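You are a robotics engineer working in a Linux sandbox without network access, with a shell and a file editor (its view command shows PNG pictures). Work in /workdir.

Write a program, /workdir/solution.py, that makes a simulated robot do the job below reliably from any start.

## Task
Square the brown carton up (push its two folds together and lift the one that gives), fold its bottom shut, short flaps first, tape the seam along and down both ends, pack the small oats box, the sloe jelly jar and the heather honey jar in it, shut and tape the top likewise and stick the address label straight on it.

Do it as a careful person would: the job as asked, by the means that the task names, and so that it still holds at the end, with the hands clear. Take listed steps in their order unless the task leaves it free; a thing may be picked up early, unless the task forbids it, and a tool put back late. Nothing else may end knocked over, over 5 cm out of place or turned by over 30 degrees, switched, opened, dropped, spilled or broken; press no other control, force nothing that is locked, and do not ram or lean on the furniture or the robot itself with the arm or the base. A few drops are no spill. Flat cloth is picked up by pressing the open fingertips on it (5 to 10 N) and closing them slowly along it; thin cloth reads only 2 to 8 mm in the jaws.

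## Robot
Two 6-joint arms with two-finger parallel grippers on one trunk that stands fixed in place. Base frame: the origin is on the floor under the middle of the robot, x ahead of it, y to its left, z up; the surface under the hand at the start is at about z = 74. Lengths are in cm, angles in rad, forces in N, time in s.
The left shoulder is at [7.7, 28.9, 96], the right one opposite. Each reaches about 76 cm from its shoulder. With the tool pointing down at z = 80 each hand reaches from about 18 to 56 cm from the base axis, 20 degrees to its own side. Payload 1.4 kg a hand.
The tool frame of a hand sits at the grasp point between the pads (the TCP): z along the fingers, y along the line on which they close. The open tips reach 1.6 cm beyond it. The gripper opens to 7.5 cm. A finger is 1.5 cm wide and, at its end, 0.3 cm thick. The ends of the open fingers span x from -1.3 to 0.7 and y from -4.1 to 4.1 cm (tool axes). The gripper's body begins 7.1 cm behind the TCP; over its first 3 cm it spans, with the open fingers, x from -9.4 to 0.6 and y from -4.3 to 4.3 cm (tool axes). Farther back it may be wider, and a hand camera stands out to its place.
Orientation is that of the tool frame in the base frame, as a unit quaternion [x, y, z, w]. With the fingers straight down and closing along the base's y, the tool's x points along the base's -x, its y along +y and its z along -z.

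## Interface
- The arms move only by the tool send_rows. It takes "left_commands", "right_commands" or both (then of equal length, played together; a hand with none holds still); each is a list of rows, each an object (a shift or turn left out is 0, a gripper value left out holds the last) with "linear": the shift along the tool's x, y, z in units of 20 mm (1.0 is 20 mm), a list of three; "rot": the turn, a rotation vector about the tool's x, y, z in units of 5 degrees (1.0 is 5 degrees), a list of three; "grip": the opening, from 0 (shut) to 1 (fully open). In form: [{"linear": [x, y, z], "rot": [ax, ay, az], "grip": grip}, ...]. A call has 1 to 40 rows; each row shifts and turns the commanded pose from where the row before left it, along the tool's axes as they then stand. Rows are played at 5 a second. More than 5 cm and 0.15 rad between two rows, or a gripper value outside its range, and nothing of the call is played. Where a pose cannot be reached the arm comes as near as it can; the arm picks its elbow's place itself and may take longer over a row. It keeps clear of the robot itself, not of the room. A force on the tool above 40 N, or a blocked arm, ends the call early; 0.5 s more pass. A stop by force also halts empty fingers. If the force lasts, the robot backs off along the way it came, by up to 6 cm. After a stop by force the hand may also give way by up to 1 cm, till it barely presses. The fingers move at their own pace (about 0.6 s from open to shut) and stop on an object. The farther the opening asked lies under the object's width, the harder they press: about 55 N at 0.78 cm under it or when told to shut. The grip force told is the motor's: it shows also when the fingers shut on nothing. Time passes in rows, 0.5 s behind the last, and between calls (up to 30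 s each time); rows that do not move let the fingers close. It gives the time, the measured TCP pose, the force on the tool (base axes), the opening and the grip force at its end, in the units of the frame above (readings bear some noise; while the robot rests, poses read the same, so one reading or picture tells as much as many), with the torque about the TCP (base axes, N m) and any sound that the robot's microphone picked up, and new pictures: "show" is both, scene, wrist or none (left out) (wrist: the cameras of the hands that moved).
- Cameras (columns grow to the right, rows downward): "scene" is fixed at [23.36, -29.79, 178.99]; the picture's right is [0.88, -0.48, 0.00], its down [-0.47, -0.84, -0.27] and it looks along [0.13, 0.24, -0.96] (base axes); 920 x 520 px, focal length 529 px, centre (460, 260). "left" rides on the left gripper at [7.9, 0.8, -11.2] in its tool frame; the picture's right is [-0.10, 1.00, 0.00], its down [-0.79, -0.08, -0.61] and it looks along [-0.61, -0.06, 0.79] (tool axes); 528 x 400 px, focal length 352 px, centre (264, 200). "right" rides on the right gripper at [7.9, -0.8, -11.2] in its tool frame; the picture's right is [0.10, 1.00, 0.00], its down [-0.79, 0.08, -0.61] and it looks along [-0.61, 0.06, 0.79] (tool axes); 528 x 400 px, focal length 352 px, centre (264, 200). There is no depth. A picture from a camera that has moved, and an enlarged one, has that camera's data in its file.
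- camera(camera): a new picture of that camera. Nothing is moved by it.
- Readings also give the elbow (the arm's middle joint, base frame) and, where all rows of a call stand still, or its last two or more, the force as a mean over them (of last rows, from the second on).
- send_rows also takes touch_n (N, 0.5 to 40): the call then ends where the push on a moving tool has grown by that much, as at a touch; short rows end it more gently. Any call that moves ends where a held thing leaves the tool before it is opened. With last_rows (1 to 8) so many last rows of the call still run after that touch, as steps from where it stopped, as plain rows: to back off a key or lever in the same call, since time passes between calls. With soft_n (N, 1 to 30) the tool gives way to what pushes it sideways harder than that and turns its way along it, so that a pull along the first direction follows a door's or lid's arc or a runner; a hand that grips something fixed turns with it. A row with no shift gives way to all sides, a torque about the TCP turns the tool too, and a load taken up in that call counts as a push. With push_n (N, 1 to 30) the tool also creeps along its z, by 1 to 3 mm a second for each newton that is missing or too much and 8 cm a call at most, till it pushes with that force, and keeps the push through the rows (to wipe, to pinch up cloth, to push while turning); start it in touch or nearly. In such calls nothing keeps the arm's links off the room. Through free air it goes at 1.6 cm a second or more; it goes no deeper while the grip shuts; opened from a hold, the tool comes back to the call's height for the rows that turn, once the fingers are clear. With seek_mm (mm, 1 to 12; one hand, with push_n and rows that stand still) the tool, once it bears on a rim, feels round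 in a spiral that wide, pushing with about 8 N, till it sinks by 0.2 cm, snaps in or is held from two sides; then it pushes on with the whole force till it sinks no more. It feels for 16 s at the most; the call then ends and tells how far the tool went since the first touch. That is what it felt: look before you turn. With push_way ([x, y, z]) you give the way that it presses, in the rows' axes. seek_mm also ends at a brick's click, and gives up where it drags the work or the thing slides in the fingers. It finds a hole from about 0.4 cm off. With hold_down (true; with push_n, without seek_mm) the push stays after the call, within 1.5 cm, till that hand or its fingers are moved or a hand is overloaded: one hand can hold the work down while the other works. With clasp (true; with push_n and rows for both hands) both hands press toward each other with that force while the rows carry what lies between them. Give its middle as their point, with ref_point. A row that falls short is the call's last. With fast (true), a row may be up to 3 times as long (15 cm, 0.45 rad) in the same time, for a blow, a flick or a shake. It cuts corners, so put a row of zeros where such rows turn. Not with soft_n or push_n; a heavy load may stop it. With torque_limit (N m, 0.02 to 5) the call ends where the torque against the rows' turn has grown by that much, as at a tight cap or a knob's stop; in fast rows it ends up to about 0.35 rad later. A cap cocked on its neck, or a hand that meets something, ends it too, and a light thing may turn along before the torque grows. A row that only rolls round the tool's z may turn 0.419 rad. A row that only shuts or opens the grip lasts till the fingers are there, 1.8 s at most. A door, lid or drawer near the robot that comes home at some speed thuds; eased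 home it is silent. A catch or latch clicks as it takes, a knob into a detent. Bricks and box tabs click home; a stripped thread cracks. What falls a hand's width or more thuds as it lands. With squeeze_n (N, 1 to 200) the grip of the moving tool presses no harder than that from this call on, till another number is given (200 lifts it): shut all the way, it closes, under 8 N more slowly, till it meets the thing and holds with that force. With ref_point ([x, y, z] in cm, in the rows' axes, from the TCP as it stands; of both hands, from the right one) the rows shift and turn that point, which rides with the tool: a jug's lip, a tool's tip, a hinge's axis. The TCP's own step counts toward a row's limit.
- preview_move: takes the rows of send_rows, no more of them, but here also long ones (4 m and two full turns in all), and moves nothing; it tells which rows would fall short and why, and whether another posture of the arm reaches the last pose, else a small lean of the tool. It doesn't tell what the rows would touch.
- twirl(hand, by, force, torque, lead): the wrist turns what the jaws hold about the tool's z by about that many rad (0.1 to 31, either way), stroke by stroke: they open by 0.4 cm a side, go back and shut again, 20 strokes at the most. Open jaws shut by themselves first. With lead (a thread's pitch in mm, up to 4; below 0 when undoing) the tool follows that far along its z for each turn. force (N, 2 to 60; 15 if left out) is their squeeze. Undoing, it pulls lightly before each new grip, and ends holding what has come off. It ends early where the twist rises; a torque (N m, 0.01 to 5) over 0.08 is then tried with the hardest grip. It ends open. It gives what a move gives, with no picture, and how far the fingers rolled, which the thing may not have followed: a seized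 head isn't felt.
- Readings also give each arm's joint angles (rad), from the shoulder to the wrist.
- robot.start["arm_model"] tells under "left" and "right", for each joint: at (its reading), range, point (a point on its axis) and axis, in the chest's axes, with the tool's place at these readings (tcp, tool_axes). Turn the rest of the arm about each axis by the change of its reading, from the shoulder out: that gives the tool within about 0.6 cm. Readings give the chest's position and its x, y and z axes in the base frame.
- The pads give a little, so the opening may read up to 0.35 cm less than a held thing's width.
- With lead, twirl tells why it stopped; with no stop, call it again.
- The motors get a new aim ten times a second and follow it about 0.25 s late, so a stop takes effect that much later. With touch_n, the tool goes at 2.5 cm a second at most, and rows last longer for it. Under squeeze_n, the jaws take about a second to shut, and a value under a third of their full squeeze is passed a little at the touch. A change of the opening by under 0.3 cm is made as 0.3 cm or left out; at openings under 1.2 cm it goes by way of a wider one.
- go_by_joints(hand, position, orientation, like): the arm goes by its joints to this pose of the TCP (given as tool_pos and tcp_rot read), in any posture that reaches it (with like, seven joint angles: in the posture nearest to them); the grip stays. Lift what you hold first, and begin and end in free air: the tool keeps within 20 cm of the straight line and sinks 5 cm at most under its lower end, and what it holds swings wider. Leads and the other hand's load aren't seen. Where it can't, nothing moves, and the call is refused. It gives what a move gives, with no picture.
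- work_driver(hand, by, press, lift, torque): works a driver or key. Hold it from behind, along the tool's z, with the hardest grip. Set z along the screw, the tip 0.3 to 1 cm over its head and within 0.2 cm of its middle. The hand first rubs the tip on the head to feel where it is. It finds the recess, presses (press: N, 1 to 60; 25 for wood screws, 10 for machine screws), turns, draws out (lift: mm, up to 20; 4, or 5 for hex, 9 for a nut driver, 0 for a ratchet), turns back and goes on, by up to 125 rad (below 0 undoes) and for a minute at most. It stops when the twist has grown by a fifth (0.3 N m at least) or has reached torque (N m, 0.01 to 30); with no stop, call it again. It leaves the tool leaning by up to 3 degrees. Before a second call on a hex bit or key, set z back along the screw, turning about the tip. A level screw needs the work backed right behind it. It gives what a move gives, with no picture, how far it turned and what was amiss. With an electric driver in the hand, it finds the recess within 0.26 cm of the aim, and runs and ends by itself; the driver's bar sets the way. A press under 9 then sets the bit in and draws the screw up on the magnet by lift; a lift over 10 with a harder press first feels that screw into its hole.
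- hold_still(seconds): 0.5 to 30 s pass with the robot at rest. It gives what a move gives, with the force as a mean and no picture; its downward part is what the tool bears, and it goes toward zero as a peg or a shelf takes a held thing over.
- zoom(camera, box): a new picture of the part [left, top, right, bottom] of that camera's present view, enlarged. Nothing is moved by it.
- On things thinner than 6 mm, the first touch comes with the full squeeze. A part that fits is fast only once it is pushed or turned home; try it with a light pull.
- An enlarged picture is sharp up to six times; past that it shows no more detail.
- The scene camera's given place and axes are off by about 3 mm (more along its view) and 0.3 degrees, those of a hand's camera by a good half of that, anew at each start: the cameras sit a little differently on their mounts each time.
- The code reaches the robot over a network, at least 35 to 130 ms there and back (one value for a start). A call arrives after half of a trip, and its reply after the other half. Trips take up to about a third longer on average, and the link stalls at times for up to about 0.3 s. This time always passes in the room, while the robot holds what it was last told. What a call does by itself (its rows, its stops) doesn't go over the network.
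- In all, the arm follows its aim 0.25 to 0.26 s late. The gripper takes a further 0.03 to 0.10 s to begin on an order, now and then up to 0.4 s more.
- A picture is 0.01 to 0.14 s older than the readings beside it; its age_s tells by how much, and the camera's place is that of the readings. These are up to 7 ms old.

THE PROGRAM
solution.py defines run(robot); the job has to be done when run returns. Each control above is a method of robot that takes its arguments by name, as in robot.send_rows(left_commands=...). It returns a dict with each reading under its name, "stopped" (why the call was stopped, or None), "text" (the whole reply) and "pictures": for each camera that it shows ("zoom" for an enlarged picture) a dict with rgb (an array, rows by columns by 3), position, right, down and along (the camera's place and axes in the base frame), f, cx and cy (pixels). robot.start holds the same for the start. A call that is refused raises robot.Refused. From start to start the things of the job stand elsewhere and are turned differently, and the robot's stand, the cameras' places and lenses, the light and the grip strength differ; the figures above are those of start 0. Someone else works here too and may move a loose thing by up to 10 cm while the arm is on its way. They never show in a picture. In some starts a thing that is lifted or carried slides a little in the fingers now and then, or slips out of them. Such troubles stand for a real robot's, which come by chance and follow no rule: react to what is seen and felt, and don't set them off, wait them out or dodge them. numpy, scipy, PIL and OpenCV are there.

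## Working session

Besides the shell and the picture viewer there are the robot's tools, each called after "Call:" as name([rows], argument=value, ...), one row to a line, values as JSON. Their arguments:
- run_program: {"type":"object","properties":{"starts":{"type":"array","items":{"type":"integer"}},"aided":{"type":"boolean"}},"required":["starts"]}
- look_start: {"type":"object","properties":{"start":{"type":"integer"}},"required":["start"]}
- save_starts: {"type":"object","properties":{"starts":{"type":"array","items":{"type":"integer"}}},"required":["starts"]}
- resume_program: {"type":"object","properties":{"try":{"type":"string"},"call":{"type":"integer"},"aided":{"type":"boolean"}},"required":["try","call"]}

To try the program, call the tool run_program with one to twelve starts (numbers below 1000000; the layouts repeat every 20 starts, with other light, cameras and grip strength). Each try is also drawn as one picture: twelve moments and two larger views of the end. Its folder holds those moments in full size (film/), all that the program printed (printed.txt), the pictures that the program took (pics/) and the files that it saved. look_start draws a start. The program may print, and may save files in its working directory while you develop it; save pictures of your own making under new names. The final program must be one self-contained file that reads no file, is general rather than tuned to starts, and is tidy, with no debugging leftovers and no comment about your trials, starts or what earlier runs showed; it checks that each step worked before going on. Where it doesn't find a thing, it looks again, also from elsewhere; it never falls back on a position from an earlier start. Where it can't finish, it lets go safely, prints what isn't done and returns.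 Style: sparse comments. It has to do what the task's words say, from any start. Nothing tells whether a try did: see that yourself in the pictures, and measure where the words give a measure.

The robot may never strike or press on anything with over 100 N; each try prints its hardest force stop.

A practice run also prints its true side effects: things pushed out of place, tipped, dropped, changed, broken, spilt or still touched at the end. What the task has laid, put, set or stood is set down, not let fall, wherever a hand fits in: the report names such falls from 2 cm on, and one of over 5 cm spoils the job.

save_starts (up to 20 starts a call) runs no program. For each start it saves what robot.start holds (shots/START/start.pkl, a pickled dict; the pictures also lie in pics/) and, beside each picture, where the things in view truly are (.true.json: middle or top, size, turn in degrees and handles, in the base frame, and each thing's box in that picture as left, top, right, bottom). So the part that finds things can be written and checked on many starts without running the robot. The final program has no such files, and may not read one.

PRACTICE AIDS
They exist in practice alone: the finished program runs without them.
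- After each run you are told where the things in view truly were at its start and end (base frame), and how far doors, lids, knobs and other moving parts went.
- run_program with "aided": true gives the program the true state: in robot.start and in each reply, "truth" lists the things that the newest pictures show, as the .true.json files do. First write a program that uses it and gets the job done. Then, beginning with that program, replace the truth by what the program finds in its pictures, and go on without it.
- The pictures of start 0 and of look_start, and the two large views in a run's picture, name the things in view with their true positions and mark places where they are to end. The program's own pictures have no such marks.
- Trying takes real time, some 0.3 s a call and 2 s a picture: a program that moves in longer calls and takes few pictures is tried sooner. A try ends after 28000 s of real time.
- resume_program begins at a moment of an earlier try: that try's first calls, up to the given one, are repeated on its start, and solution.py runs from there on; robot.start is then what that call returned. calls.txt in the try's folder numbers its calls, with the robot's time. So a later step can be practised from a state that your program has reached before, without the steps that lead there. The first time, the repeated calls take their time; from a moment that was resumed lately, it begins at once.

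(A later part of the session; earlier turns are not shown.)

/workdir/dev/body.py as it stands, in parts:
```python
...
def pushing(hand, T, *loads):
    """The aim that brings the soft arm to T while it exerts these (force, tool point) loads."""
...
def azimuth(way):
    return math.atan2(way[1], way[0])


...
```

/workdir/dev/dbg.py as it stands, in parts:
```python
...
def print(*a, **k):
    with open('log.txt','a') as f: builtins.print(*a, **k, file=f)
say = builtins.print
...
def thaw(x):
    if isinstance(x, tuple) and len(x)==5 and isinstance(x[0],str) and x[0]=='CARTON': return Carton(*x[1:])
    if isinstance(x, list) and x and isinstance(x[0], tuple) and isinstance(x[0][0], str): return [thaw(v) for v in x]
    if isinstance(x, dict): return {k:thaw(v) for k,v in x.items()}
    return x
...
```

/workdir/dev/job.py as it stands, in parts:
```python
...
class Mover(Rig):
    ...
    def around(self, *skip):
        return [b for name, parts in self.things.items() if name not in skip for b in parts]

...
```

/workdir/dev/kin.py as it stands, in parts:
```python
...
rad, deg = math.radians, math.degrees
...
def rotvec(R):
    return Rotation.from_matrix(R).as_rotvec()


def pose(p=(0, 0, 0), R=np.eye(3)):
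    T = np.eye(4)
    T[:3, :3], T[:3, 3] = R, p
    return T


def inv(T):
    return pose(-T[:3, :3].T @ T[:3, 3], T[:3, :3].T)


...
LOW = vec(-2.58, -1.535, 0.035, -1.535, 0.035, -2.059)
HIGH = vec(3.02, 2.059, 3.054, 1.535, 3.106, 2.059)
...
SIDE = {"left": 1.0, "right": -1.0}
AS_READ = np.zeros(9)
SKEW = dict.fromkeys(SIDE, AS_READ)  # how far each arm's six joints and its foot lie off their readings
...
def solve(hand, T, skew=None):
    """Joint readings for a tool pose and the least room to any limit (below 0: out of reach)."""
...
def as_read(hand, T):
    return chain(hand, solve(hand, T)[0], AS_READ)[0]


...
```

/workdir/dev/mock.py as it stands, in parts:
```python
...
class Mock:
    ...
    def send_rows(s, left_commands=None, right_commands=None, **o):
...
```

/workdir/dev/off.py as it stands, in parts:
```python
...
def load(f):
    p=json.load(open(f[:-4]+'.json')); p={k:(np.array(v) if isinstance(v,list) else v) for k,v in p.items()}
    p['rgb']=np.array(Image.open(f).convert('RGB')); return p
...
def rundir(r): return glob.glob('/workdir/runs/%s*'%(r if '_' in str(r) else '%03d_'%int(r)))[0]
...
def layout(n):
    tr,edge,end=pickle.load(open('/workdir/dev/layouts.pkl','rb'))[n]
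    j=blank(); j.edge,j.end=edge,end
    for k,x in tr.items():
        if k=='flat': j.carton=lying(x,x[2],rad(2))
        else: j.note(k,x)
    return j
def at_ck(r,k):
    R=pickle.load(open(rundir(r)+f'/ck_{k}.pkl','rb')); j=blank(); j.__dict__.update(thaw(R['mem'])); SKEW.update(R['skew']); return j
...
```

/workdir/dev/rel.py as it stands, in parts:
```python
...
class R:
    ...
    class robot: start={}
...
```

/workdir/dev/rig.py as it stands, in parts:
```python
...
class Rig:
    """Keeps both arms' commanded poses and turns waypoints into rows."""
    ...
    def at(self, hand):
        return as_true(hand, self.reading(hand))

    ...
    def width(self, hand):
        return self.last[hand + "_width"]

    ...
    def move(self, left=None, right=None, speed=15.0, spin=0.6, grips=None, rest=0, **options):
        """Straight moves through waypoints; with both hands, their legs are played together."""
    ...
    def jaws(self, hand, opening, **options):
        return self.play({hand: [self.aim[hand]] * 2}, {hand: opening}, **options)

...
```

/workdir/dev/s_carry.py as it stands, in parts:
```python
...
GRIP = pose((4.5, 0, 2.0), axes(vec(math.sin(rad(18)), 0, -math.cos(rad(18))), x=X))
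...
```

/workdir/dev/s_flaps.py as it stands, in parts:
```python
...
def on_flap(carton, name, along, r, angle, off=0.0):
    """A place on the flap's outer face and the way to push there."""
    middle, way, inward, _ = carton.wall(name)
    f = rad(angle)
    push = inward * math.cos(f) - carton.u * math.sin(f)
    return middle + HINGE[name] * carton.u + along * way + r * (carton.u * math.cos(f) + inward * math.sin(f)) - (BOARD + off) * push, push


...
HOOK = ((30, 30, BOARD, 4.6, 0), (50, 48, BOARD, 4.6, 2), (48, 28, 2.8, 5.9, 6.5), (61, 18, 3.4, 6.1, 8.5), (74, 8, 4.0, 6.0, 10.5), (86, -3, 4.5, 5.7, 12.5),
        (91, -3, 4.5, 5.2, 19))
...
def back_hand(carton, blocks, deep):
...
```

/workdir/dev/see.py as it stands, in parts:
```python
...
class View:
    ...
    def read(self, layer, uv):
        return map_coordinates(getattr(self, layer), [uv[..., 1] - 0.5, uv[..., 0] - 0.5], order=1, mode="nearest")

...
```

```bash
cd /workdir/dev; grep -A400 "^-- ck 17" ../runs/143_start117/log.txt | cut -c1-140 | head -42; grep sites ../runs/143_start117/log.txt; python3 -c "
exec(open('off.py').read()); j=layout(17); print(j.places, j.edge)"
```

```text
-- ck 17 call 652 real 1425
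== turn_round () t966
   look#263 slr [0.59] d0.10 o[ 37.2 -12.   79.2] yaw-82 th93 err[0.  0.1] 0 th0 flaps 90 90 93 90 / 90 91 90 90
   spin 62 1 1.4
   look#266 slr [0.72] d0.12 o[ 37.2 -12.   79.2] yaw-82 th92 err[0.1 0.2] 1 th0 flaps 90 90 93 90 / 90 91 90 90
   look#269 slr [0.7] d0.12 o[ 37.3 -13.   79.2] yaw-24 th93 err[-0.   0.2] 0 th-1 flaps 90 90 93 90 / 90 91 90 90
   spin 63 0.75 1.8
   look#272 slr [0.76] d0.13 o[ 37.3 -13.   79.2] yaw-24 th93 err[-0.1  0.2] 0 th-1 flaps 90 90 93 90 / 90 91 90 90
   look#275 slr [0.66] d0.18 o[ 37.8 -12.6  79.2] yaw16 th93 err[0.  0.1] 0 th-1 flaps 90 90 93 90 / 90 91 90 90
   spin 43 1 1.4
   ! tight way 0.5 ('left', 'reach:1.5') ('right', 'other:2.6')
   look#278 slr [0.84] d0.11 o[ 37.8 -12.6  79.2] yaw16 th93 err[0.1 0.2] 0 th0 flaps 90 90 93 90 / 90 91 90 90
   look#281 slr [0.83] d0.12 o[ 39.8 -13.6  79.2] yaw50 th92 err[0.  0.2] 0 th0 flaps 90 90 93 90 / 90 91 90 90
   spin 53 1 1.4
   look#284 slr [0.79] d0.11 o[ 39.8 -13.6  79.2] yaw50 th92 err[0.1 0.3] 0 th1 flaps 90 90 93 90 / 90 91 90 90
   look#287 slr [0.24] d0.45 o[ 43.6 -12.9  79.2] yaw71 th93 err[-0.8  0.5] 10 th1 flaps 90 90 93 90 / 90 91 90 90
   look#290 slr [0.35] d0.27 o[ 43.6 -12.9  79.2] yaw71 th93 err[-0.6  0.7] 6 th0 flaps 90 90 93 90 / 90 91 90 90
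   wide search 0.5363422 0.10895886066170613
   look#296 slr [0.54] d0.11 o[ 43.6 -12.9  79.2] yaw71 th92 err[0.1 0.3] 1 th0 flaps 90 90 93 90 / 90 91 90 90
   spin 31 1 1.8
   look#299 slr [0.76] d0.12 o[ 43.6 -12.9  79.2] yaw71 th92 err[0.1 0.2] 0 th1 flaps 90 90 93 90 / 90 91 90 90
   look#302 slr [0.59] d0.23 o[ 43.6 -12.9  79.2] yaw72 th92 err[-0.2  0.5] 3 th1 flaps 90 90 93 90 / 90 91 90 90
   spin 28 1 1.8
   look#305 slr [0.89] d0.12 o[ 43.6 -12.9  79.2] yaw72 th92 err[0.1 0.3] 1 th1 flaps 90 90 93 90 / 90 91 90 90
   look#308 slr [0.53] d0.32 o[ 43.5 -12.9  79.1] yaw72 th93 err[-0.3  0.5] 3 th1 flaps 90 90 93 90 / 90 91 90 90
   look#311 slr [0.37] d0.22 o[ 43.5 -12.9  79.2] yaw72 th93 err[-0.6  0.5] 5 th0 flaps 90 90 93 90 / 90 91 90 90
   wide search 0.5400282 0.11122879933098931
   look#317 slr [0.54] d0.11 o[ 43.5 -12.9  79.2] yaw72 th93 err[0.1 0.2] 1 th-0 flaps 90 90 93 90 / 90 91 90 90
   spin 31 1 1.8
   look#320 slr [0.8] d0.12 o[ 43.5 -12.9  79.2] yaw72 th93 err[0.1 0.2] 1 th0 flaps 90 90 93 90 / 90 91 90 90
   look#323 slr [0.63] d0.21 o[ 43.5 -12.9  79.2] yaw72 th92 err[-0.1  0.4] 2 th1 flaps 90 90 93 90 / 90 91 90 90
   spin 29 1 1.8
   look#326 slr [0.92] d0.11 o[ 43.5 -12.9  79.2] yaw72 th92 err[0.1 0.2] 1 th1 flaps 90 90 93 90 / 90 91 90 90
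   look#329 slr [0.87] d0.13 o[ 43.4 -12.8  79.2] yaw72 th93 err[0.1 0.3] 1 th1 flaps 90 90 93 90 / 90 91 90 90
   spin 31 1 1.8
   look#332 slr [0.92] d0.11 o[ 43.4 -12.8  79.2] yaw72 th93 err[0.2 0.2] 1 th1 flaps 90 90 93 90 / 90 91 90 90
   look#335 slr [0.83] d0.15 o[ 43.4 -12.9  79.1] yaw73 th92 err[0.  0.4] 0 th2 flaps 90 90 93 90 / 90 91 90 90
   spin 30 1 1.8
   look#338 slr [0.88] d0.12 o[ 43.4 -12.9  79.1] yaw73 th92 err[0.1 0.3] 0 th2 flaps 90 90 93 90 / 90 91 90 90
   look#341 slr [0.83] d0.14 o[ 43.3 -12.9  79.2] yaw73 th93 err[0.1 0.4] 1 th2 flaps 90 90 93 90 / 90 91 90 90
   AMISS the carton does not turn
== turn_round () t1101
   sites [ 37.5 -13. ] [34.5 -9.5] 24.0 31.0
{'label': array([52.8,  3. ,  0. ]), 'sloe': array([53.6 , -7.8 ,  1.15]), 'honey': array([40.  ,  1.6 , -0.94]), 'oats': array([36.7 , 12.1 ,  2.84]), 'gun': array([ 35.8 , -71.4 ,   0.17])} 24.5
```

```bash
cd /workdir/runs; python3 - <<'E'
import glob,re
for f in sorted(glob.glob('14[03]*/log.txt')):
    ck=0; s={}
    for l in open(f):
        m=re.match(r'-- ck (\d+)',l)
        if m: ck=int(m.group(1))
        if l.startswith('== shut_long'): s[ck]=s.get(ck,'')+' |'
        if l.startswith('   plough'):
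            w=l.split(); s[ck]+=f' {w[1]}:{w[2]}/{w[3]}'
        if 'AMISS' in l and ck in s: s[ck]+=' !'+l.split()[2][:5]
    for k,v in s.items():
        if k==16: print(f[9:12],k,v[:230])
E
grep -A400 "^-- ck 16" 143_start116/log.txt | grep -v "plough\|hook\|back 2\|front 2" | cut -c1-165 | sed -n 12,40p
```

```text
80/ 16  | 22:-1.0/0.4 42:-1.0/1.0 58:-0.7/0.4 74:-0.6/0.1 90:-1.0/0.6 91:-1.1/-0.2
81/ 16  | 22:-0.6/0.6 42:-1.5/0.6 58:-0.6/-0.1 74:-0.8/0.0 90:-0.7/1.0 91:-0.7/0.3 !in | 42:-2.3/1.3 58:-2.8/0.7 74:-2.2/-0.2 90:-1.1/-0.0 91:-0.9/-1.1 !back | 42:-3.2/0.5 58:-2.7/0.2 74:-2.5/0.2 90:-0.9/0.6 91:-0.8/-0.5 !back | 42:-3.2/
84/ 16  | 22:-1.1/0.4 42:-1.3/0.8 58:-0.6/-0.2 74:-0.8/-0.0 90:-0.5/0.7 91:-0.5/-0.1
86/ 16  | 22:-1.0/0.1 42:-1.0/0.7 58:-0.5/0.3 74:-0.5/0.4 90:-0.7/0.9 91:-0.9/0.1 !long |
89/ 16  | 22:-0.8/0.2 42:-0.9/0.8 58:-0.5/0.2 74:-0.6/-0.0 90:-0.6/0.8 91:-0.7/0.0 !long |
90/ 16  | 22:-1.0/0.4 42:-1.0/1.0 58:-0.8/0.0 74:-1.0/0.1 90:-1.1/0.6 91:-1.0/-0.1 !long |
91/ 16  | 22:-1.0/0.1 42:-1.8/0.5 58:-0.7/-0.0 74:-1.2/-0.1 90:-0.9/0.4 91:-0.9/-0.4 | | | | |
94/ 16  | 22:-0.3/0.5 42:-0.2/0.8 58:-0.8/0.3 74:-0.4/0.6 90:-0.2/1.5 91:-0.8/1.1
96/ 16  | 22:0.1/1.1 42:0.8/1.3 58:2.2/1.2 42:0.5/1.1 58:2.1/1.2 42:0.4/1.0 58:1.9/1.0 42:0.1/0.9 58:1.6/0.9 !front | 22:0.2/0.5 42:1.4/0.9 58:3.1/1.0 42:1.3/0.9 58:3.0/1.0 42:1.2/0.8 58:2.8/0.9 42:1.1/0.7 58:2.8/0.9 !front | 22:0.3/0.7 
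102 16  | 22:-1.0/0.3 42:-1.4/0.6 58:-0.7/0.3 74:-0.6/0.5 90:-0.8/1.2 91:-1.0/0.5 !long |
103 16  | 22:-1.4/0.4 42:-1.5/0.9 58:-0.8/0.3 74:-0.9/0.4 90:-1.0/1.0 91:-1.1/0.2
105 16  | 22:-1.2/0.4 42:-1.0/1.0 58:-0.7/0.6 74:-0.7/0.6 90:-1.1/1.1 91:-1.2/0.4
107 16  | 22:-0.9/0.3 42:-1.3/0.8 58:-0.8/0.1 74:-1.0/0.2 90:-0.8/0.7 91:-0.8/-0.1
108 16  | 22:-1.2/0.5 42:-1.5/1.1 58:-1.0/0.4 74:-1.1/0.2 90:-1.3/0.5 91:-1.5/-0.3
116 16  | 22:-1.7/1.0 42:-1.8/1.7 22:-3.2/0.6 42:-2.7/1.6 22:-3.9/0.4 42:-2.9/1.5 58:-1.3/1.7 42:-3.1/1.7 !front | 22:-2.7/0.3 42:-1.9/1.4 58:-0.9/1.3 74:-0.0/2.6 58:-1.7/2.6 42:-3.4/2.3 22:-4.8/0.9 42:-3.4/1.6 !front | 74:-4.5/0.7 90:-3
117 16  | 22:-1.8/1.2 42:-1.6/2.0 22:-3.1/0.9 42:-2.6/1.8 22:-3.8/0.7 42:-2.8/1.6 22:-4.3/0.7 42:-2.8/1.7 !front | 58:-1.9/0.8 74:-1.9/1.1 90:-0.7/2.0 74:-2.4/0.9 90:-0.8/1.5 91:-0.9/0.9
119 16  | 22:-0.7/0.3 42:-0.8/0.9 58:-0.4/0.3 74:-0.3/0.4 90:-0.7/0.9 91:-0.8/0.1 !long | !long |
   look#315 slr [0.66 0.46 0.46 0.68 0.47 0.47 0.68 0.46 0.47] d0.09 o[43.8 -9.8 79.2] yaw-92 th92 err[0.1 0.1] 0 th0 flaps 22 -0 93 88 / 94 1 88 47
   AMISS the back flap does not go down
== shut_long () t1081
   look#318 slr [0.67 0.67 0.52 0.62 0.59 0.48 0.68 0.68 0.53] d0.10 o[40.9 -8.6 79.2] yaw-88 th92 err[-0.   0.2] 0 th0 flaps 7 26 93 86 / 93 29 88 55
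   hold 1.7
   held shut [ 3.95 -3.51  3.55]
   AMISS the long flaps are not held down
== shut_long () t1124
   look#321 slr [0.77 0.1  0.18 0.65 0.13 0.16 0.7  0.21 0.22] d0.10 o[36.2 -7.  79.2] yaw-97 th92 err[0.1 0.2] 0 th0 flaps 2 15 93 74 / 1 20 90 90
   spin 20 1 1.1
   look#324 slr [0.93] d0.13 o[36.2 -7.  79.2] yaw-97 th92 err[0.  0.3] 0 th1 flaps 2 15 93 74 / 1 20 90 90
   look#327 slr [0.85] d0.13 o[ 38.  -13.2  79.2] yaw-92 th92 err[0.1 0.2] 0 th1 flaps 2 15 93 74 / 2 20 90 90
   spin 15 1 1.6
   look#330 slr [0.84] d0.12 o[ 38.  -13.2  79.2] yaw-92 th92 err[0.1 0.2] 0 th0 flaps 2 15 93 74 / 2 20 90 90
   look#333 slr [0.81] d0.13 o[ 40.9 -12.6  79.2] yaw-77 th92 err[0.  0.2] 0 th1 flaps 2 15 93 74 / 2 19 90 90
   look#336 slr [0.75] d0.10 o[ 40.9 -12.6  79.2] yaw-77 th92 err[0.  0.2] 0 th1 flaps 2 15 93 74 / 2 18 90 90
   AMISS the front flap does not go down
== shut_long () t1169
   look#339 slr [0.64 0.51 0.45 0.59 0.56 0.39 0.63 0.59 0.41] d0.10 o[ 42.5 -12.1  79.2] yaw-82 th91 err[-0.   0.3] 0 th2 flaps 6 13 93 74 / 8 13 90 90
   AMISS the front flap does not go down
== shut_long () t1190
   look#342 slr [0.52 0.47 0.48 0.51 0.44 0.43 0.54 0.46 0.48] d0.10 o[ 43.9 -11.7  79.2] yaw-89 th90 err[0.2 0.4] 2 th2 flaps 10 9 93 75 / 90 14 90 90
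   ! stop 1212.2 stopped in row 1 (right hand): the arm was blocked (hand on something outside); the commanded pose is now the  []
   AMISS stopped in row 1 (right hand): the arm was blocked (hand on something outside); the commanded pose i
== shut_long () t1218
   look#345 slr [0.62 0.59 0.4  0.53 0.55 0.44 0.68 0.58 0.41] d0.10 o[ 40.4 -10.9  79.3] yaw-98 th93 err[0.1 0.2] 0 th-0 flaps 1 11 98 63 / 96 12 90 90
   AMISS the front flap does not go down
FAILED the front flap does not go down
```

```bash
cd /workdir/runs; for f in 14[03]*/log.txt; do grep -B8 "AMISS a long flap" $f | grep "look#\|stands" | sed 's/ d0.*flaps/ /; s/\/.*//' | tr -s ' ' | tr '\n' ';' | sed "s/^/${f:9:3} /; s/\$/\n/" | cut -c1-330; done; for f in 14[03]*/log.txt; do grep -A1 "held shut" $f | grep "look#" | sed 's/.*flaps //; s/\/.*//' | awk -v f=${f:9:3} '$1<80||$2<80{print f,$0}'; done
```

```text
102  look#227 slr [0.56] 90 90 91 90 ; stands front 0 0 0.0; stands front 15 2 0.8; stands front 30 5 0.79; stands back 0 19 0.3; stands back 15 8 0.77;
112  look#143 slr [0.43] 89 90 90 91 ; stands front 0 12 0.77;
119  look#215 slr [0.6] 90 90 91 90 ; stands front 0 3 0.73; stands front 15 0 0.0; stands front 30 0 0.0; stands back 0 26 0.29; stands back 15 10 0.89; look#221 slr [0.5] 90 89 91 90 ; stands front 0 1 0.0; stands front 15 5 0.8; stands front 30 6 0.6; stands back 0 29 0.35; stands back 15 13 0.86;
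112 90 21 91 91 sed: -e expression #1, char 9: unknown option to 's'
sed: -e expression #1, char 9: unknown option to 's'
sed: -e expression #1, char 9: unknown option to 's'
sed: -e expression #1, char 9: unknown option to 's'
sed: -e expression #1, char 9: unknown option to 's'
sed: -e expression #1, char 9: unknown option to 's'
sed: -e expression #1, char 9: unknown option to 's'
sed: -e expression #1, char 9: unknown option to 's'
sed: -e expression #1, char 9: unknown option to 's'
sed: -e expression #1, char 9: unknown option to 's'
sed: -e expression #1, char 9: unknown option to 's'
sed: -e expression #1, char 9: unknown option to 's'
```

```bash
cd /workdir/dev; cat > t12.py <<'E'
exec(open('off.py').read())
print(LOW,HIGH)
for d in ('140_start91','143_start112','143_start108','143_start102'):
    L=pickle.load(open(rundir(d)+'/log.pkl','rb')); seen=set()
    for l in L:
        g=[t for t in l['truth'] if t['name']=='red tape gun']
        if g and g[0]['centre'][2]>84 and l['last']['time']//3 not in seen and l['carton']:
            seen.add(l['last']['time']//3); SKEW.update(l['skew'])
            c=thaw(l['carton']); rl=lambda T: deg(math.asin((T@inv(GRIP))[:3,0]@c.b))
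            if (l['right']@inv(GRIP))[2,0]<-0.8: print(d[-3:],c.o.round(1),round(deg(azimuth(c.a))),'aim %.0f at %.0f'%(rl(l['aim']['right']),rl(l['right'])),solve('right',l['aim']['right']),solve('right',l['right'])[0])
E
python3 t12.py; sed -n 60,122p kin.py; grep -n "def pushing" -A22 body.py
```

```text
[-2.58 -1.53  0.04 -1.53  0.04 -2.06] [3.02 2.06 3.05 1.53 3.11 2.06]
t91 [ 38.  -14.1  86.6] -79 aim 6 at 4 (array([-0.51, -0.43,  2.33, -0.15,  0.89, -0.13]), 0.7236451331547693) [-0.56 -0.47  2.44 -0.16  0.89 -0.08]
t91 [ 38.5 -13.7  86.6] -76 aim 6 at 4 (array([-0.47, -0.36,  2.28, -0.17,  0.88, -0.13]), 0.7693155491392667) [-0.5  -0.41  2.4  -0.19  0.9  -0.08]
t91 [35.6 -8.7 79.5] -69 aim 6 at 6 (array([-0.3 , -0.29,  2.55, -0.52,  0.93, -0.11]), 0.5086334304091338) [-0.34 -0.26  2.69 -0.69  0.92 -0.02]
t91 [35.5 -8.7 79.5] -69 aim 6 at 7 (array([-0.3 , -0.28,  2.54, -0.51,  0.92, -0.11]), 0.5171214108088189) [-0.35 -0.26  2.69 -0.71  0.9  -0.02]
t91 [35.5 -8.7 79.5] -69 aim 6 at 7 (array([-0.3 , -0.28,  2.54, -0.51,  0.92, -0.11]), 0.5173345991940037) [-0.35 -0.25  2.68 -0.7   0.9  -0.02]
t91 [35.5 -8.7 79.5] -68 aim 6 at 7 (array([-0.3 , -0.28,  2.54, -0.51,  0.91, -0.11]), 0.518690719222072) [-0.36 -0.24  2.68 -0.71  0.89 -0.01]
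t91 [35.5 -8.7 79.5] -68 aim 6 at 7 (array([-0.3 , -0.28,  2.53, -0.51,  0.91, -0.11]), 0.5204267915041032) [-0.34 -0.24  2.67 -0.69  0.91 -0.02]
t91 [35.5 -8.7 79.5] -68 aim 6 at 7 (array([-0.3 , -0.28,  2.54, -0.51,  0.92, -0.11]), 0.5180006288408197) [-0.34 -0.24  2.68 -0.71  0.9  -0.01]
t91 [ 40.  -13.   79.5] -82 aim 6 at 14 (array([-0.44, -0.33,  2.58, -0.54,  1.01, -0.07]), 0.4747670869196736) [-0.5  -0.32  2.71 -0.83  0.99  0.05]
t91 [37.3 -1.3 79.5] -72 aim 8 at 7 (array([ 0.02, -0.33,  2.59, -0.61,  1.28,  0.04]), 0.46366080012864597) [-0.01 -0.32  2.72 -0.72  1.29  0.1 ]
t91 [37.3 -1.4 79.5] -70 aim 8 at 7 (array([ 0.01, -0.27,  2.55, -0.62,  1.23,  0.02]), 0.5037583584164471) [-0.03 -0.26  2.67 -0.73  1.23  0.08]
112 [ 38.8 -13.5  86.6] -95 aim 8 at 7 (array([-0.45, -0.61,  2.48, -0.14,  1.15,  0.01]), 0.578244007307795) [-0.51 -0.72  2.67 -0.21  1.13  0.1 ]
112 [ 38.9 -14.   86.6] -95 aim 7 at 7 (array([-0.46, -0.61,  2.47, -0.14,  1.14,  0.01]), 0.5800521904773595) [-0.55 -0.72  2.66 -0.19  1.09  0.09]
112 [ 39.8 -13.9  86.6] -81 aim 6 at 8 (array([-0.44, -0.25,  2.25, -0.22,  0.93, -0.08]), 0.8006479960616453) [-0.5  -0.33  2.43 -0.34  0.9   0.01]
112 [ 38.9 -13.3  86.6] -94 aim 8 at 7 (array([-0.43, -0.61,  2.48, -0.14,  1.16,  0.02]), 0.5770842098236253) [-0.51 -0.71  2.65 -0.2   1.13  0.09]
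112 [ 38.9 -13.3  86.6] -95 aim 8 at 7 (array([-0.43, -0.62,  2.48, -0.14,  1.17,  0.02]), 0.5756164505014838) [-0.52 -0.71  2.66 -0.21  1.11  0.1 ]
112 [ 38.9 -13.2  86.6] -95 aim 8 at 7 (array([-0.43, -0.62,  2.48, -0.14,  1.18,  0.02]), 0.572727524691131) [-0.54 -0.72  2.66 -0.2   1.1   0.1 ]
108 [ 35.4 -12.5  86.6] -101 aim 8 at 1 (array([-0.43, -0.96,  2.59,  0.15,  1.27,  0.07]), 0.46876540945329426) [-0.42 -0.95  2.59  0.26  1.29  0.07]
108 [ 38.5 -13.   86.6] -80 aim 6 at 0 (array([-0.43, -0.3 ,  2.29, -0.15,  0.92, -0.07]), 0.7637843185245528) [-0.43 -0.27  2.29 -0.05  0.95 -0.06]
108 [35.5 -6.8 79.5] -78 aim 7 at 0 (array([-0.22, -0.37,  2.63, -0.47,  1.1 ,  0.01]), 0.41978672918700966) [-0.23 -0.34  2.64 -0.37  1.11  0.01]
108 [ 39.3 -12.2  79.5] -85 aim 7 at 0 (array([-0.39, -0.27,  2.57, -0.48,  1.04, -0.02]), 0.48861095205710825) [-0.4  -0.25  2.57 -0.38  1.06 -0.01]
102 [ 37.  -13.4  86.6] -85 aim 7 at 0 (array([-0.5 , -0.47,  2.41, -0.1 ,  0.95, -0.01]), 0.648331267323246) [-0.48 -0.45  2.42 -0.01  0.98  0.  ]
102 [ 38.6 -13.   86.6] -79 aim 6 at 0 (array([-0.44, -0.27,  2.27, -0.15,  0.89, -0.04]), 0.7831300299089103) [-0.43 -0.25  2.29 -0.07  0.92 -0.03]
102 [34.7 -7.9 79.5] -80 aim 7 at 1 (array([-0.3 , -0.44,  2.67, -0.43,  1.05,  0.03]), 0.3808641455965325) [-0.3  -0.42  2.69 -0.35  1.08  0.05]
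102 [ 38.6 -12.3  79.5] -81 aim 6 at 1 (array([-0.42, -0.2 ,  2.51, -0.48,  0.94, -0.01]), 0.543619045835201) [-0.41 -0.19  2.53 -0.39  0.96 -0.01]

def gap(A, B):
    return np.linalg.norm(A[:3, 3] - B[:3, 3]), np.linalg.norm(rotvec(A[:3, :3].T @ B[:3, :3]))


# ---------------------------------------------------------------- arm kinematics

UPPER, FORE, BEND, LINK, HAND, OFFSET = 26.4, 25.22, 0.2402, 7.39, 16.68, 4.4
LOW = vec(-2.58, -1.535, 0.035, -1.535, 0.035, -2.059)
HIGH = vec(3.02, 2.059, 3.054, 1.535, 3.106, 2.059)
TIP = vec(-0.2, 0, 1.6)
SIDE = {"left": 1.0, "right": -1.0}
AS_READ = np.zeros(9)
SKEW = dict.fromkeys(SIDE, AS_READ)  # how far each arm's six joints and its foot lie off their readings


def chain(hand, q, skew=None):
    """Tool pose and the places of shoulder, elbow, wrist and wrist motor for joint readings q."""
    s, skew = SIDE[hand], SKEW[hand] if skew is None else skew
    q = q + skew[:6]
    out = vec(math.cos(q[0]), -s * math.sin(q[0]), 0)
    side = np.cross(Z, out)
    lean = lambda a: math.sin(a) * out + math.cos(a) * Z
    shoulder = vec(6, 30 * s, 96) + skew[6:] + 2 * out
    elbow = shoulder + UPPER * lean(q[1])
    wrist = elbow + FORE * lean(q[1] + q[2] - BEND)
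    d = lean(q[1] + q[2] + q[3])
    joint = wrist + LINK * d
    x0 = np.cross(side, d)
    z = math.sin(q[4]) * d - s * math.cos(q[4]) * side
    x = math.cos(q[5]) * x0 - s * math.sin(q[5]) * np.cross(z, x0)
    return pose(joint + HAND * z + OFFSET * x, np.column_stack([x, np.cross(z, x), z])), (shoulder, elbow, wrist, joint - 4.8 * x0)


def solve(hand, T, skew=None):
    """Joint readings for a tool pose and the least room to any limit (below 0: out of reach)."""
    s, skew = SIDE[hand], SKEW[hand] if skew is None else skew
    x, z = T[:3, 0], T[:3, 2]
    joint = T[:3, 3] - OFFSET * x - HAND * z - vec(6, 30 * s, 96) - skew[6:]
    a = math.atan2(joint[1], joint[0])
    out = vec(math.cos(a), math.sin(a), 0)
    side = vec(-out[1], out[0], 0)
    pitch = wrap(math.atan2(z @ out, z[2]) - 2.4) + 2.4
    d = math.sin(pitch) * out + math.cos(pitch) * Z
    r, h = joint @ out - 2 - LINK * math.sin(pitch), joint[2] - LINK * math.cos(pitch)
    reach = math.hypot(r, h)
    inner = math.acos(max(-1, min(1, (reach ** 2 - UPPER ** 2 - FORE ** 2) / (2 * UPPER * FORE))))
    q1 = wrap(math.atan2(r, h) - 1) + 1 - math.atan2(FORE * math.sin(inner), UPPER + FORE * math.cos(inner))
    x0 = np.cross(side, d)
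    q = vec(-s * a, q1, inner + BEND, pitch - q1 - inner - BEND, math.atan2(z @ d, -s * (z @ side)),
            math.atan2(-s * (x @ np.cross(z, x0)), x @ x0)) - skew[:6]
    room = min((q - LOW).min(), (HIGH - q).min(), (UPPER + FORE - 0.5 - reach) / 10)
    return q, room


def as_read(hand, T):
    return chain(hand, solve(hand, T)[0], AS_READ)[0]


def as_true(hand, T):
    return chain(hand, solve(hand, T, AS_READ)[0])[0]


12:def pushing(hand, T, *loads):
13-    """The aim that brings the soft arm to T while it exerts these (force, tool point) loads."""
14-    q = solve(hand, T)[0]
15-    here, near = chain(hand, q)[0], [chain(hand, q + 1e-4 * d)[0] for d in np.eye(6)]
16-    torque = np.zeros(6)
17-    for load in loads:
18-        force, at = load if isinstance(load, tuple) else (load, TIP)
19-        torque += [(apply(N, at) - apply(here, at)) @ force / 1e-2 for N in near]
20-    bent = lambda share: chain(hand, np.clip(q + share * torque / STIFF, LOW + 0.02, HIGH - 0.02))[0]
21-    return bent(YIELD / max(YIELD, gap(here, bent(1))[0]))
22-
23-
24-# ---------------------------------------------------------------- room to move
25-
26-FINGER = vec((-0.3, 0.15, 1.2, 0.4), (-0.3, 0.3, 0.0, 0.6), (-1.8, 0.3, -0.4, 0.6), (-0.2, 0.6, -1.8, 0.8), (-2.2, 0.6, -2.2, 0.8),
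27-             (-4.2, 0.7, -2.4, 0.8), (-0.6, 1.2, -4.0, 1.2), (-3.4, 1.2, -4.4, 1.2), (-6.2, 1.2, -4.2, 1.2),
28-             (-0.9, 1.6, -6.0, 1.6), (-4.4, 1.6, -6.0, 1.6), (-7.9, 1.6, -6.0, 1.6))
29-PALM = vec(*[(x, y, -7.9, 1.3) for x in (-8.4, -4.4, -0.4) for y in (-3.3, 0, 3.3)],
30-           *[(-4.4, 0, z, 3.0) for z in (-10.5, -13.5, -16.7)], (1.5, 0, -12.5, 1.5), (5, 0, -13, 1.5), (8.6, 0, -12.1, 2.2))
31-TIPS, LINKS = 10, 15
32-
33-
34-def balls(hand, T, opening=0.0, load=(), joints=None):
```

```bash
cd /workdir/dev; grep -h "out of reach" ../runs/1[234]*/log.txt | sed 's/.*stop [0-9.]* //; s/[0-9][0-9.]*/N/g' | cut -c1-200 | sort | uniq -c | sort -rn | head; grep -c "out of reach" ../runs/14[03]*/log.txt | grep -v ":0" | cut -c9-; python3 - <<'E'
import pickle,glob
n=0
for f in sorted(glob.glob('/workdir/runs/*/log.pkl')):
    try: L=pickle.load(open(f,'rb'))
    except Exception as e: continue
    for l in L:
        t=l['last'].get('text','')
        if 'out of reach' in t:
            print(f[14:26],[x[:600] for x in t.split('\n') if 'reach' in x or 'command' in x]); n+=1; break
    if n>3: break
E
grep -rh "go_by_joints" --include=*.py . | head -5 | cut -c1-200
```

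```text
     16 out of reach ["left hand out of reach, approached as far as the arm can: row N (row N: the arm would meet the robot's body; short by N cm and N rad)"]
     12 out of reach ['left hand out of reach, approached as far as the arm can: row N (row N: the arm would meet the other arm; short by N cm and N rad)']
      8 out of reach ['right hand out of reach, approached as far as the arm can: row N (row N: joint N at its end (N is at the shoulder); short by N cm and N rad)']
      7 out of reach ["right hand out of reach, approached as far as the arm can: row N (row N: the arm can't take that pose from this posture; short by N cm and N rad"]
      6 out of reach ["right hand out of reach, approached as far as the arm can: row N (row N: the arm would meet the robot's body; short by N cm and N rad)"]
      4 stopped in row N (left hand): the arm was blocked (arm near the other arm); the commanded pose is now the meas ['left hand out of reach, approached as far as the arm can: row N (row N: the arm would m
      3 out of reach ["right hand out of reach, approached as far as the arm can: row N (row N: the arm can't take that pose from this posture; short by N cm and N rad)"]
      2 out of reach ['right hand out of reach, approached as far as the arm can: row N (row N: the arm would meet the other arm; short by N cm and N rad)']
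      2 FAILED a way was out of reach
      2    AMISS a way was out of reach
140_start86/log.txt:1
140_start87/log.txt:4
140_start89/log.txt:1
140_start91/log.txt:7
140_start92/log.txt:5
143_start112/log.txt:3
143_start117/log.txt:2
016_start0/l ['right hand out of reach, approached as far as the arm can: row 2 (row 2: joint 3 at its end (1 is at the shoulder); short by 0.4 cm and 0.0 rad)']
020_start0/l ['left hand out of reach, approached as far as the arm can: row 13 (row 13: joint 4 at its end (1 is at the shoulder); short by 0.1 cm and 0.07 rad)']
022_start0/l ["left hand out of reach, approached as far as the arm can: row 9 (row 9: the arm can't take that pose from this posture; short by 0.6 cm and 0.052 rad)"]
024_start0/l ['right hand out of reach, approached as far as the arm can: row 10 (row 10: joint 4 at its end (1 is at the shoulder); short by 0.8 cm and 0.017 rad)']
```

```bash
cd /workdir/dev; cat b.sh; cat m_t1.py | head -12; cat main_dev.py s_main.py; cat > m_t2.py <<'E'
def run(robot):
    j=Rig(robot)
    def rep(tag):
        say(tag,'t',j.last['time'],[ (h,(j.at(h)[:3,3]-j.aim[h][:3,3]).round(2),np.degrees(rotvec(j.at(h)[:3,:3]@j.aim[h][:3,:3].T)).round(1),j.width(h)) for h in SIDE], [l[:230] for l in j.last['text'].split('\n') if not l.startswith(('time','left_','right_','chest'))])
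    def anchor(h):
        T=as_read(h,j.aim[h])
        j.last=robot.go_by_joints(hand=h,position=T[:3,3].tolist(),orientation=Rotation.from_matrix(T[:3,:3]).as_quat().tolist(),like=list(j.last[h+'_joint angles']))
    j.move(left=pose((3,5,0))@j.aim['left'],right=pose((3,-5,0))@j.aim['right'],grips={'left':3,'right':3}); rep('moved')
    anchor('right'); rep('anchored')
    j.jaws('right',3); rep('still')
    j.move(left=pose((0,-22,0))@j.aim['left'],right=pose((0,16,0))@j.aim['right']); rep('cross')
    j.move(left=pose((0,12,0))@j.aim['left'],right=pose((0,-12,0))@j.aim['right']); rep('back')
    anchor('right'); rep('anchored r')
    anchor('left'); rep('anchored l')
    j.move(left=pose((0,3,0))@j.aim['left'],right=pose((0,-3,0))@j.aim['right']); rep('on')
    j.last=robot.send_rows(right_commands=[{'rot':[0,0,4]}]*9); rep('rolled')
    anchor('right'); rep('anchored r')
    j.move(right=pose((0,-3,0))@j.aim['right']); rep('on')
E
MAIN=m_t2.py ./b.sh 0
```

```text
# b.sh UNTIL [RUN CK]
cd /workdir/dev; [ -n "$2" ] && python3 res.py $2 $3
echo -e "\ndef run(robot):\n    global PEEK; PEEK=${PEEK:-False}; TRIES.update(${TRIES:+tries=$TRIES})\n    drive(robot, $1)" > main_dev.py
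cat kin.py rig.py body.py job.py see.py s_look.py s_open.py s_flaps.py s_carry.py s_tape.py s_pack.py s_label.py s_job.py dbg.py $([ -n "$2" ] && echo resume.py) ${MAIN:-main_dev.py} > ../solution.py; python3 -m py_compile ../solution.py && python3 lint.py ../solution.py && echo built

def run(robot):
    TRIES.update(tries=1)
    old = Rig.play
    def play(self, paths, grips=None, **o):
        try: return old(self, paths, grips, **o)
        finally:
            show(self, 'play%s %s' % (grips, max(map(len, paths.values()))), ('left',))
            if self.last['stopped']:
                print(self.last['text'][:900]); self.picture('scene', (200,130,520,340)); self.picture('left'); self.picture('right'); print(len(LOG))
    Rig.play = play
    drive(robot, 2)

def run(robot):
    global PEEK; PEEK=False; TRIES.update()
    drive(robot, 20)


def run(robot):
    job = Job(robot)
    steps = job.steps()
    for k, (what, *step) in enumerate(steps):
        try:
            job.attempt(*step)
        except (Failed, robot.Refused) as error:
            print(f"Could not {what}: {error}.")
            print("Not done:", "; ".join(step[0] for step in steps[k:]))
            return job.recover()
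    print("Done.")
built
```

Call:
run_program(starts=[0], aided=true)

```text
start 0: the program ran to its end; ended at 13 s after 11 calls; force stops 0; side effects: none; picture: runs/144_start0/film.png
truly, at the start (base frame, cm): brown carton middle [39.6, -16.6, 74.2], turned -102.0 degrees; small oats box middle [27.4, 16.5, 75.8], turned 49.0 degrees; brown carton inside top [35.2, -15.6, 81.8], turned -102.0 degrees; sloe jelly jar middle [29.7, 4.3, 77.1], turned 36.0 degrees; heather honey jar middle [37.1, 23.5, 77.1], turned -93.0 degrees; address label middle [51.0, 15.4, 81.5], turned -59.0 degrees; brown carton left bottom flap middle [32.0, -11.3, 74.8], turned to 0.0 degrees (shut 90.0, open 0.0); brown carton front bottom flap middle [30.9, -14.6, 74.2], turned to 0.0 degrees (shut 90.0, open 0.0); brown carton left wall middle [40.3, -13.1, 74.8], turned to 2.0 degrees (shut 90.0, open 0.0); brown carton left top flap middle [48.6, -15.0, 74.8], turned to 0.0 degrees (shut 90.0, open 0.0); brown carton back bottom flap middle [27.7, -29.3, 75.1], turned to 0.0 degrees (shut 90.0, open 0.0); brown carton front top flap middle [48.2, -18.5, 74.2], turned to 0.0 degrees (shut 90.0, open 0.0); label feeder middle [53.2, 16.7, 77.7], turned -59.0 degrees; brown carton back wall middle [36.3, -31.2, 75.1], turned to 178.0 degrees (shut 90.0, open 0.0); brown carton back top flap middle [45.0, -33.1, 75.1], turned to 0.0 degrees (shut 90.0, open 0.0)
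truly, at the end (base frame, cm): brown carton middle [39.6, -16.6, 74.2], turned -102.0 degrees; small oats box middle [27.4, 16.5, 75.8], turned 49.0 degrees; brown carton inside top [35.2, -15.6, 81.8], turned -102.0 degrees; sloe jelly jar middle [29.7, 4.3, 77.1], turned 36.0 degrees; heather honey jar middle [37.1, 23.5, 77.1], turned -93.0 degrees; address label middle [51.0, 15.4, 81.5], turned -59.0 degrees; brown carton back wall middle [36.3, -31.2, 75.1], turned to 178.0 degrees (shut 90.0, open 0.0); brown carton back bottom flap middle [27.7, -29.3, 75.1], turned to 0.0 degrees (shut 90.0, open 0.0); brown carton back top flap middle [45.0, -33.1, 75.1], turned to 0.0 degrees (shut 90.0, open 0.0); brown carton front bottom flap middle [30.9, -14.6, 74.2], turned to 0.0 degrees (shut 90.0, open 0.0); brown carton left wall middle [40.3, -13.1, 74.8], turned to 2.0 degrees (shut 90.0, open 0.0); brown carton left bottom flap middle [32.0, -11.3, 74.8], turned to 0.0 degrees (shut 90.0, open 0.0); label feeder middle [53.2, 16.7, 77.7], turned -59.0 degrees; brown carton front top flap middle [48.2, -18.5, 74.2], turned to 0.0 degrees (shut 90.0, open 0.0); brown carton left top flap middle [48.6, -15.0, 74.8], turned to 0.0 degrees (shut 90.0, open 0.0); red tape gun middle [47.3, -58.9, 76.9], turned -5.0 degrees
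truly, parts that move: brown carton left bottom flap turns from 90 (shut) to 0 (open) degrees: 0 at the start, 0 to 0 on the way, 0 at the end; brown carton front bottom flap turns from 90 (shut) to 0 (open) degrees: 0 at the start, 0 to 0 on the way, 0 at the end; brown carton left wall turns from 90 (shut) to 0 (open) degrees: 2 at the start, 2 to 2 on the way, 2 at the end; brown carton left top flap turns from 90 (shut) to 0 (open) degrees: 0 at the start, 0 to 0 on the way, 0 at the end; brown carton back bottom flap turns from 90 (shut) to 0 (open) degrees: 0 at the start, 0 to 0 on the way, 0 at the end; brown carton front top flap turns from 90 (shut) to 0 (open) degrees: 0 at the start, 0 to 0 on the way, 0 at the end; brown carton back wall turns from 90 (shut) to 0 (open) degrees: 178 at the start, 178 to 178 on the way, 178 at the end; brown carton back top flap turns from 90 (shut) to 0 (open) degrees: 0 at the start, 0 to 0 on the way, 0 at the end
,  0. ,  0.1]), 3.04)] []
still t 3.4 [('left', array([-0.27, -0.03, -0.05]), array([0.1, 0. , 0.2]), 2.94), ('right', array([-0.25,  0.04,  0.  ]), array([-0.1,  0. ,  0.1]), 3.04)] ["right joints allow a turn about the tool's z of: [1.571, -2.618]"]
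cross t 4.9 [('left', array([-0.12,  0.12,  0.16]), array([-0.5, -0.3,  0. ]), 2.94), ('right', array([0.02, 0.02, 0.13]), array([ 0.1, -0.3,  0.2]), 3.04)] ['left hand out of reach, approached as far as the arm can: row 4 (row 4: the arm would meet the other arm; short by 1.3 cm and 0.0 rad)', 'right hand out of reach, approached as far as the arm can: row 4 (row 4: the arm would meet the other arm; short by 1.0 cm and 0.0 rad)', "left joints allow a turn about the tool's z of: [0.0, -1.396]", "right joints allow a turn about the tool's z of: [1.396, 0.0]"]
back t 6.4 [('left', array([ 0.04, -0.01, -0.27]), array([0.3, 0.5, 0.2]), 2.94), ('right', array([ 0.07,  0.18, -0.32]), array([-0.5,  0.5,  0.1]), 3.04)] ["left joints allow a turn about the tool's z of: [2.443, -1.745]", "right joints allow a turn about the tool's z of: [1.745, -2.443]"]
anchored r t 7.2 [('left', array([ 0.03,  0.  , -0.28]), array([0.5, 0.5, 0.2]), 2.94), ('right', array([ 0.01,  0.13, -0.3 ]), array([-0.5,  0.5,  0.1]), 3.04)] []
anchored l t 8.0 [('left', array([ 0.02,  0.  , -0.27]), array([0.5, 0.6, 0.2]), 2.94), ('right', array([ 0.02,  0.14, -0.3 ]), array([-0.5,  0.3,  0.1]), 3.04)] []
on t 8.9 [('left', array([ 0.18, -0.08, -0.08]), array([0.5, 0.3, 0.2]), 2.94), ('right', array([ 0.11,  0.03, -0.15]), array([-0.5,  0.3, -0. ]), 3.04)] ["left joints allow a turn about the tool's z of: [2.443, -1.745]", "right joints allow a turn about the tool's z of: [1.92, -2.269]"]
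rolled t 10.7 [('left', array([ 0.18, -0.06, -0.09]), array([0.5, 0.3, 0.3]), 2.94), ('right', array([ 0.24, -0.22, -0.07]), array([   0.4,   -0.7, -113.5]), 3.04)] ['right hand out of reach, approached as far as the arm can: row 6 (row 6: joint 6 at its end (1 is at the shoulder); short by 0.1 cm and 0.105 rad)', "right joints allow a turn about the tool's z of: [0.0, -4.363]"]
anchored r t 12.2 [('left', array([ 0.17, -0.06, -0.09]), array([0.5, 0.3, 0.3]), 2.94), ('right', array([-0.03, -0.19, -0.02]), array([-0.1, -0.1, -0.7]), 3.04)] []
on t 13.1 [('left', array([ 0.17, -0.05, -0.09]), array([0.5, 0.3, 0.3]), 2.94), ('right', array([ 0.13,  0.16, -0.19]), array([-0.2,  0.2, -0.1]), 3.04)] ["right joints allow a turn about the tool's z of: [2.094, -2.269]"]
```

```bash
cd /workdir/dev; cat > t13.py <<'E'
exec(open('off.py').read())
j=at_ck('143_start112',6); c=j.carton; print(c.o,deg(azimuth(c.a)))
room,(_,_,back)=back_hand(c,j.around(),False)
for T in back: print(solve('right',T), T[:3,3])
for T,(a,_,o,r,f) in zip(back[2:],HOOK):
    P=pushing('right',T,f*on_flap(c,'back',0,r,a-8)[1]); print(a,solve('right',P),solve('right',as_read('right',P),AS_READ)[1])
E
python3 t13.py; grep -n "grips=\|grip=" *.py | grep -v "^e[0-9]\|^s[0-9]\|^t[0-9]\|^p\|^m_\|tools" | grep "\[" | grep -v "{.*: *[0-9A-Z]" | cut -c1-170; grep -h -B3 "can't take that pose" ../runs/1[34]*/log.txt | cut -c1-75 | grep -v "^--" | paste - - - - | cut -c1-260 | tr -s ' \t' ' '
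```

```text
[ 42.94 -12.96  86.6 ] -69.30960404904835
(array([ 0.25,  0.76,  0.78,  1.43,  1.16, -1.7 ]), 0.10829242278696016) [ 51.94 -15.52  97.63]
(array([ 0.25,  0.7 ,  0.88,  1.38,  1.16, -1.7 ]), 0.1505329380154974) [ 51.11 -15.83  97.63]
(array([ 0.22,  0.25,  1.69,  0.69,  1.11, -1.71]), 0.34916855974968564) [ 49.25 -16.53  96.97]
(array([ 0.2 ,  0.03,  2.19,  0.09,  1.05, -1.7 ]), 0.35762754777713823) [ 47.75 -17.1   95.72]
(array([ 0.21,  0.17,  1.8 ,  0.7 ,  1.11, -1.72]), 0.3356621239307409) [ 46.26 -17.66  96.47]
(array([ 0.22,  0.27,  1.64,  0.94,  1.14, -1.73]), 0.3329646973342124) [ 45.17 -18.07  95.76]
(array([ 0.23,  0.4 ,  1.46,  1.15,  1.16, -1.72]), 0.33775825578693075) [ 44.58 -18.3   94.79]
(array([ 0.24,  0.61,  1.18,  1.41,  1.19, -1.71]), 0.12339876474036715) [ 44.59 -18.29  93.95]
(array([ 0.24,  0.63,  1.17,  1.4 ,  1.19, -1.71]), 0.13063769608589926) [ 45.02 -18.13  93.46]
30 (array([ 0.22,  0.25,  1.69,  0.69,  1.11, -1.71]), 0.34916855974968564) 0.34916855974968586
50 (array([ 0.2 ,  0.04,  2.2 ,  0.14,  1.06, -1.69]), 0.36598154813028083) 0.36598154813028105
48 (array([ 0.21,  0.19,  1.84,  0.86,  1.13, -1.7 ]), 0.36236544707279106) 0.36236544707279106
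61 (array([ 0.22,  0.3 ,  1.69,  1.11,  1.17, -1.7 ]), 0.3622080417306506) 0.36220804173065035
74 (array([ 0.23,  0.45,  1.51,  1.29,  1.2 , -1.7 ]), 0.24897078717484855) 0.24897078717484877
86 (array([ 0.24,  0.66,  1.23,  1.45,  1.23, -1.7 ]), 0.08242292766377846) 0.08242292766377801
91 (array([ 0.24,  0.72,  1.23,  1.42,  1.25, -1.7 ]), 0.11068258414131105) 0.11068258414131105
s_flaps.py:126:        self.approach(**{h: ease(h, backed(way[0][0], 0, 4)) for h, way in ways.items()}, grips=SHUT)
s_flaps.py:151:        self.approach(**{h: ease(h, backed(way[0], 4.5)) for h, way in holds.items()}, grips=dict.fromkeys(SIDE, 3.4))
s_flaps.py:186:        self.approach(**{h: ease(h, way[0]) for h, way in ways.items()}, grips=dict.fromkeys(ways, 0))
s_flaps.py:234:            self.go("right", [blend(back[0], back[1], 0.4), pushing("right", back[1], down)], grip=4.0, speed=6)
s_flaps.py:236:            self.go("right", back[1], grip=0, rest=3, squeeze_n=25)
s_label.py:96:        self.go("left", backed(self.aim["left"], 0, 0.5), grip=1.3, rest=3)
s_pack.py:54:        self.travel(left=ease("left", backed(way[0], 0, 3)), grips=SHUT)
s_tape.py:177:        self.approach(**{h: ease(h, pose(4 * Z - 2 * way[0][1]) @ way[0][0]) for h, way in ways.items()}, grips=SHUT)
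 plough 91 -0.9 0.1 [-0.4 -0.2] 0.0 hook 30 0.2 [-0.1 -0.1 -0.1] [0.1 0.1] 0.0 hook 50 0.0 [ 0. -0.1 -0.1] [0.2 0.1] 0.0 ! stop 761.1 out of reach ["right hand out of reach, approached as far a
 plough 91 -0.7 0.0 [-0.3 -0.2] 0.0 hook 30 -0.1 [ 0.2 0.1 -0.3] [0.1 0.1] 0.0 hook 50 -0.2 [ 0.5 -0.1 -0.2] [0.3 0.2] 0.0 ! stop 789.2 out of reach ["right hand out of reach, approached as far a
 plough 91 -0.6 -0.8 [-0. -0.] 0.0 hook 30 0.3 [-0.5 0.1 0.1] [-0.3 -0. ] 0.0 hook 50 0.1 [-0.4 0.1 0.2] [-0.6 -0.1] 0.0 ! stop 280.7 out of reach ["right hand out of reach, approached as far a
 plough 91 -0.9 -0.4 [-0.8 -0.5] 0.0 hook 30 -0.2 [-0. 0.3 0.2] [0.2 0.1] 0.0 hook 50 -0.3 [0. 0. 0.4] [0.5 0.3] 0.0 ! stop 774.7 out of reach ["right hand out of reach, approached as far a
 wide search 0.3082076 0.10789281558113091 look#495 slr [0.31] d0.10 o[37.1 -0.8 79.1] yaw-72 th92 err[ 0.2 -0.1] 2 AMISS the carton is not where or as it should be ! stop 1626.7 out of reach ["right hand out of reach, approached as far 
 ! stop 1629.2 out of reach ["right hand out of reach, approached as far plough 91 -0.9 -0.4 [-0.6 -0.5] 0.0 hook 30 -0.5 [0. 0.6 0.7] [0.1 0.1] 0.0 hook 50 -0.3 [-0.3 0.5 0.6] [0. 0.1] 0.0
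 ! stop 339.7 out of reach ["right hand out of reach, approached as far a plough 91 -1.3 -2.9 [-1.3 -0.2] 0.0 hook 30 -0.9 [1. 0.1 0.1] [ 0. -0.] 0.0 hook 50 -0.4 [ 0.5 -0.2 0.1] [ 0.1 -0.1] 0.0
 ! stop 396.1 out of reach ["right hand out of reach, approached as far a plough 91 -0.7 0.1 [0.7 0.1] 0.0 hook 30 1.4 [-1.3 -0.2 -0.3] [-0.9 -0.2] 0.0 hook 50 1.0 [-1. -0.2 -0.4] [-1.4 -0.3] 0.0
 ! stop 305.0 out of reach ["right hand out of reach, approached as far a plough 91 -0.9 0.9 [-0.3 -0.1] 1.5 hook 30 -0.1 [ 0.1 0.2 -0.2] [0.1 0. ] 0.0 hook 50 -0.2 [ 0.3 0.2 -0.1] [0.3 0.1] 0.0
 ! stop 877.4 out of reach ["right hand out of reach, approached as far a 
```

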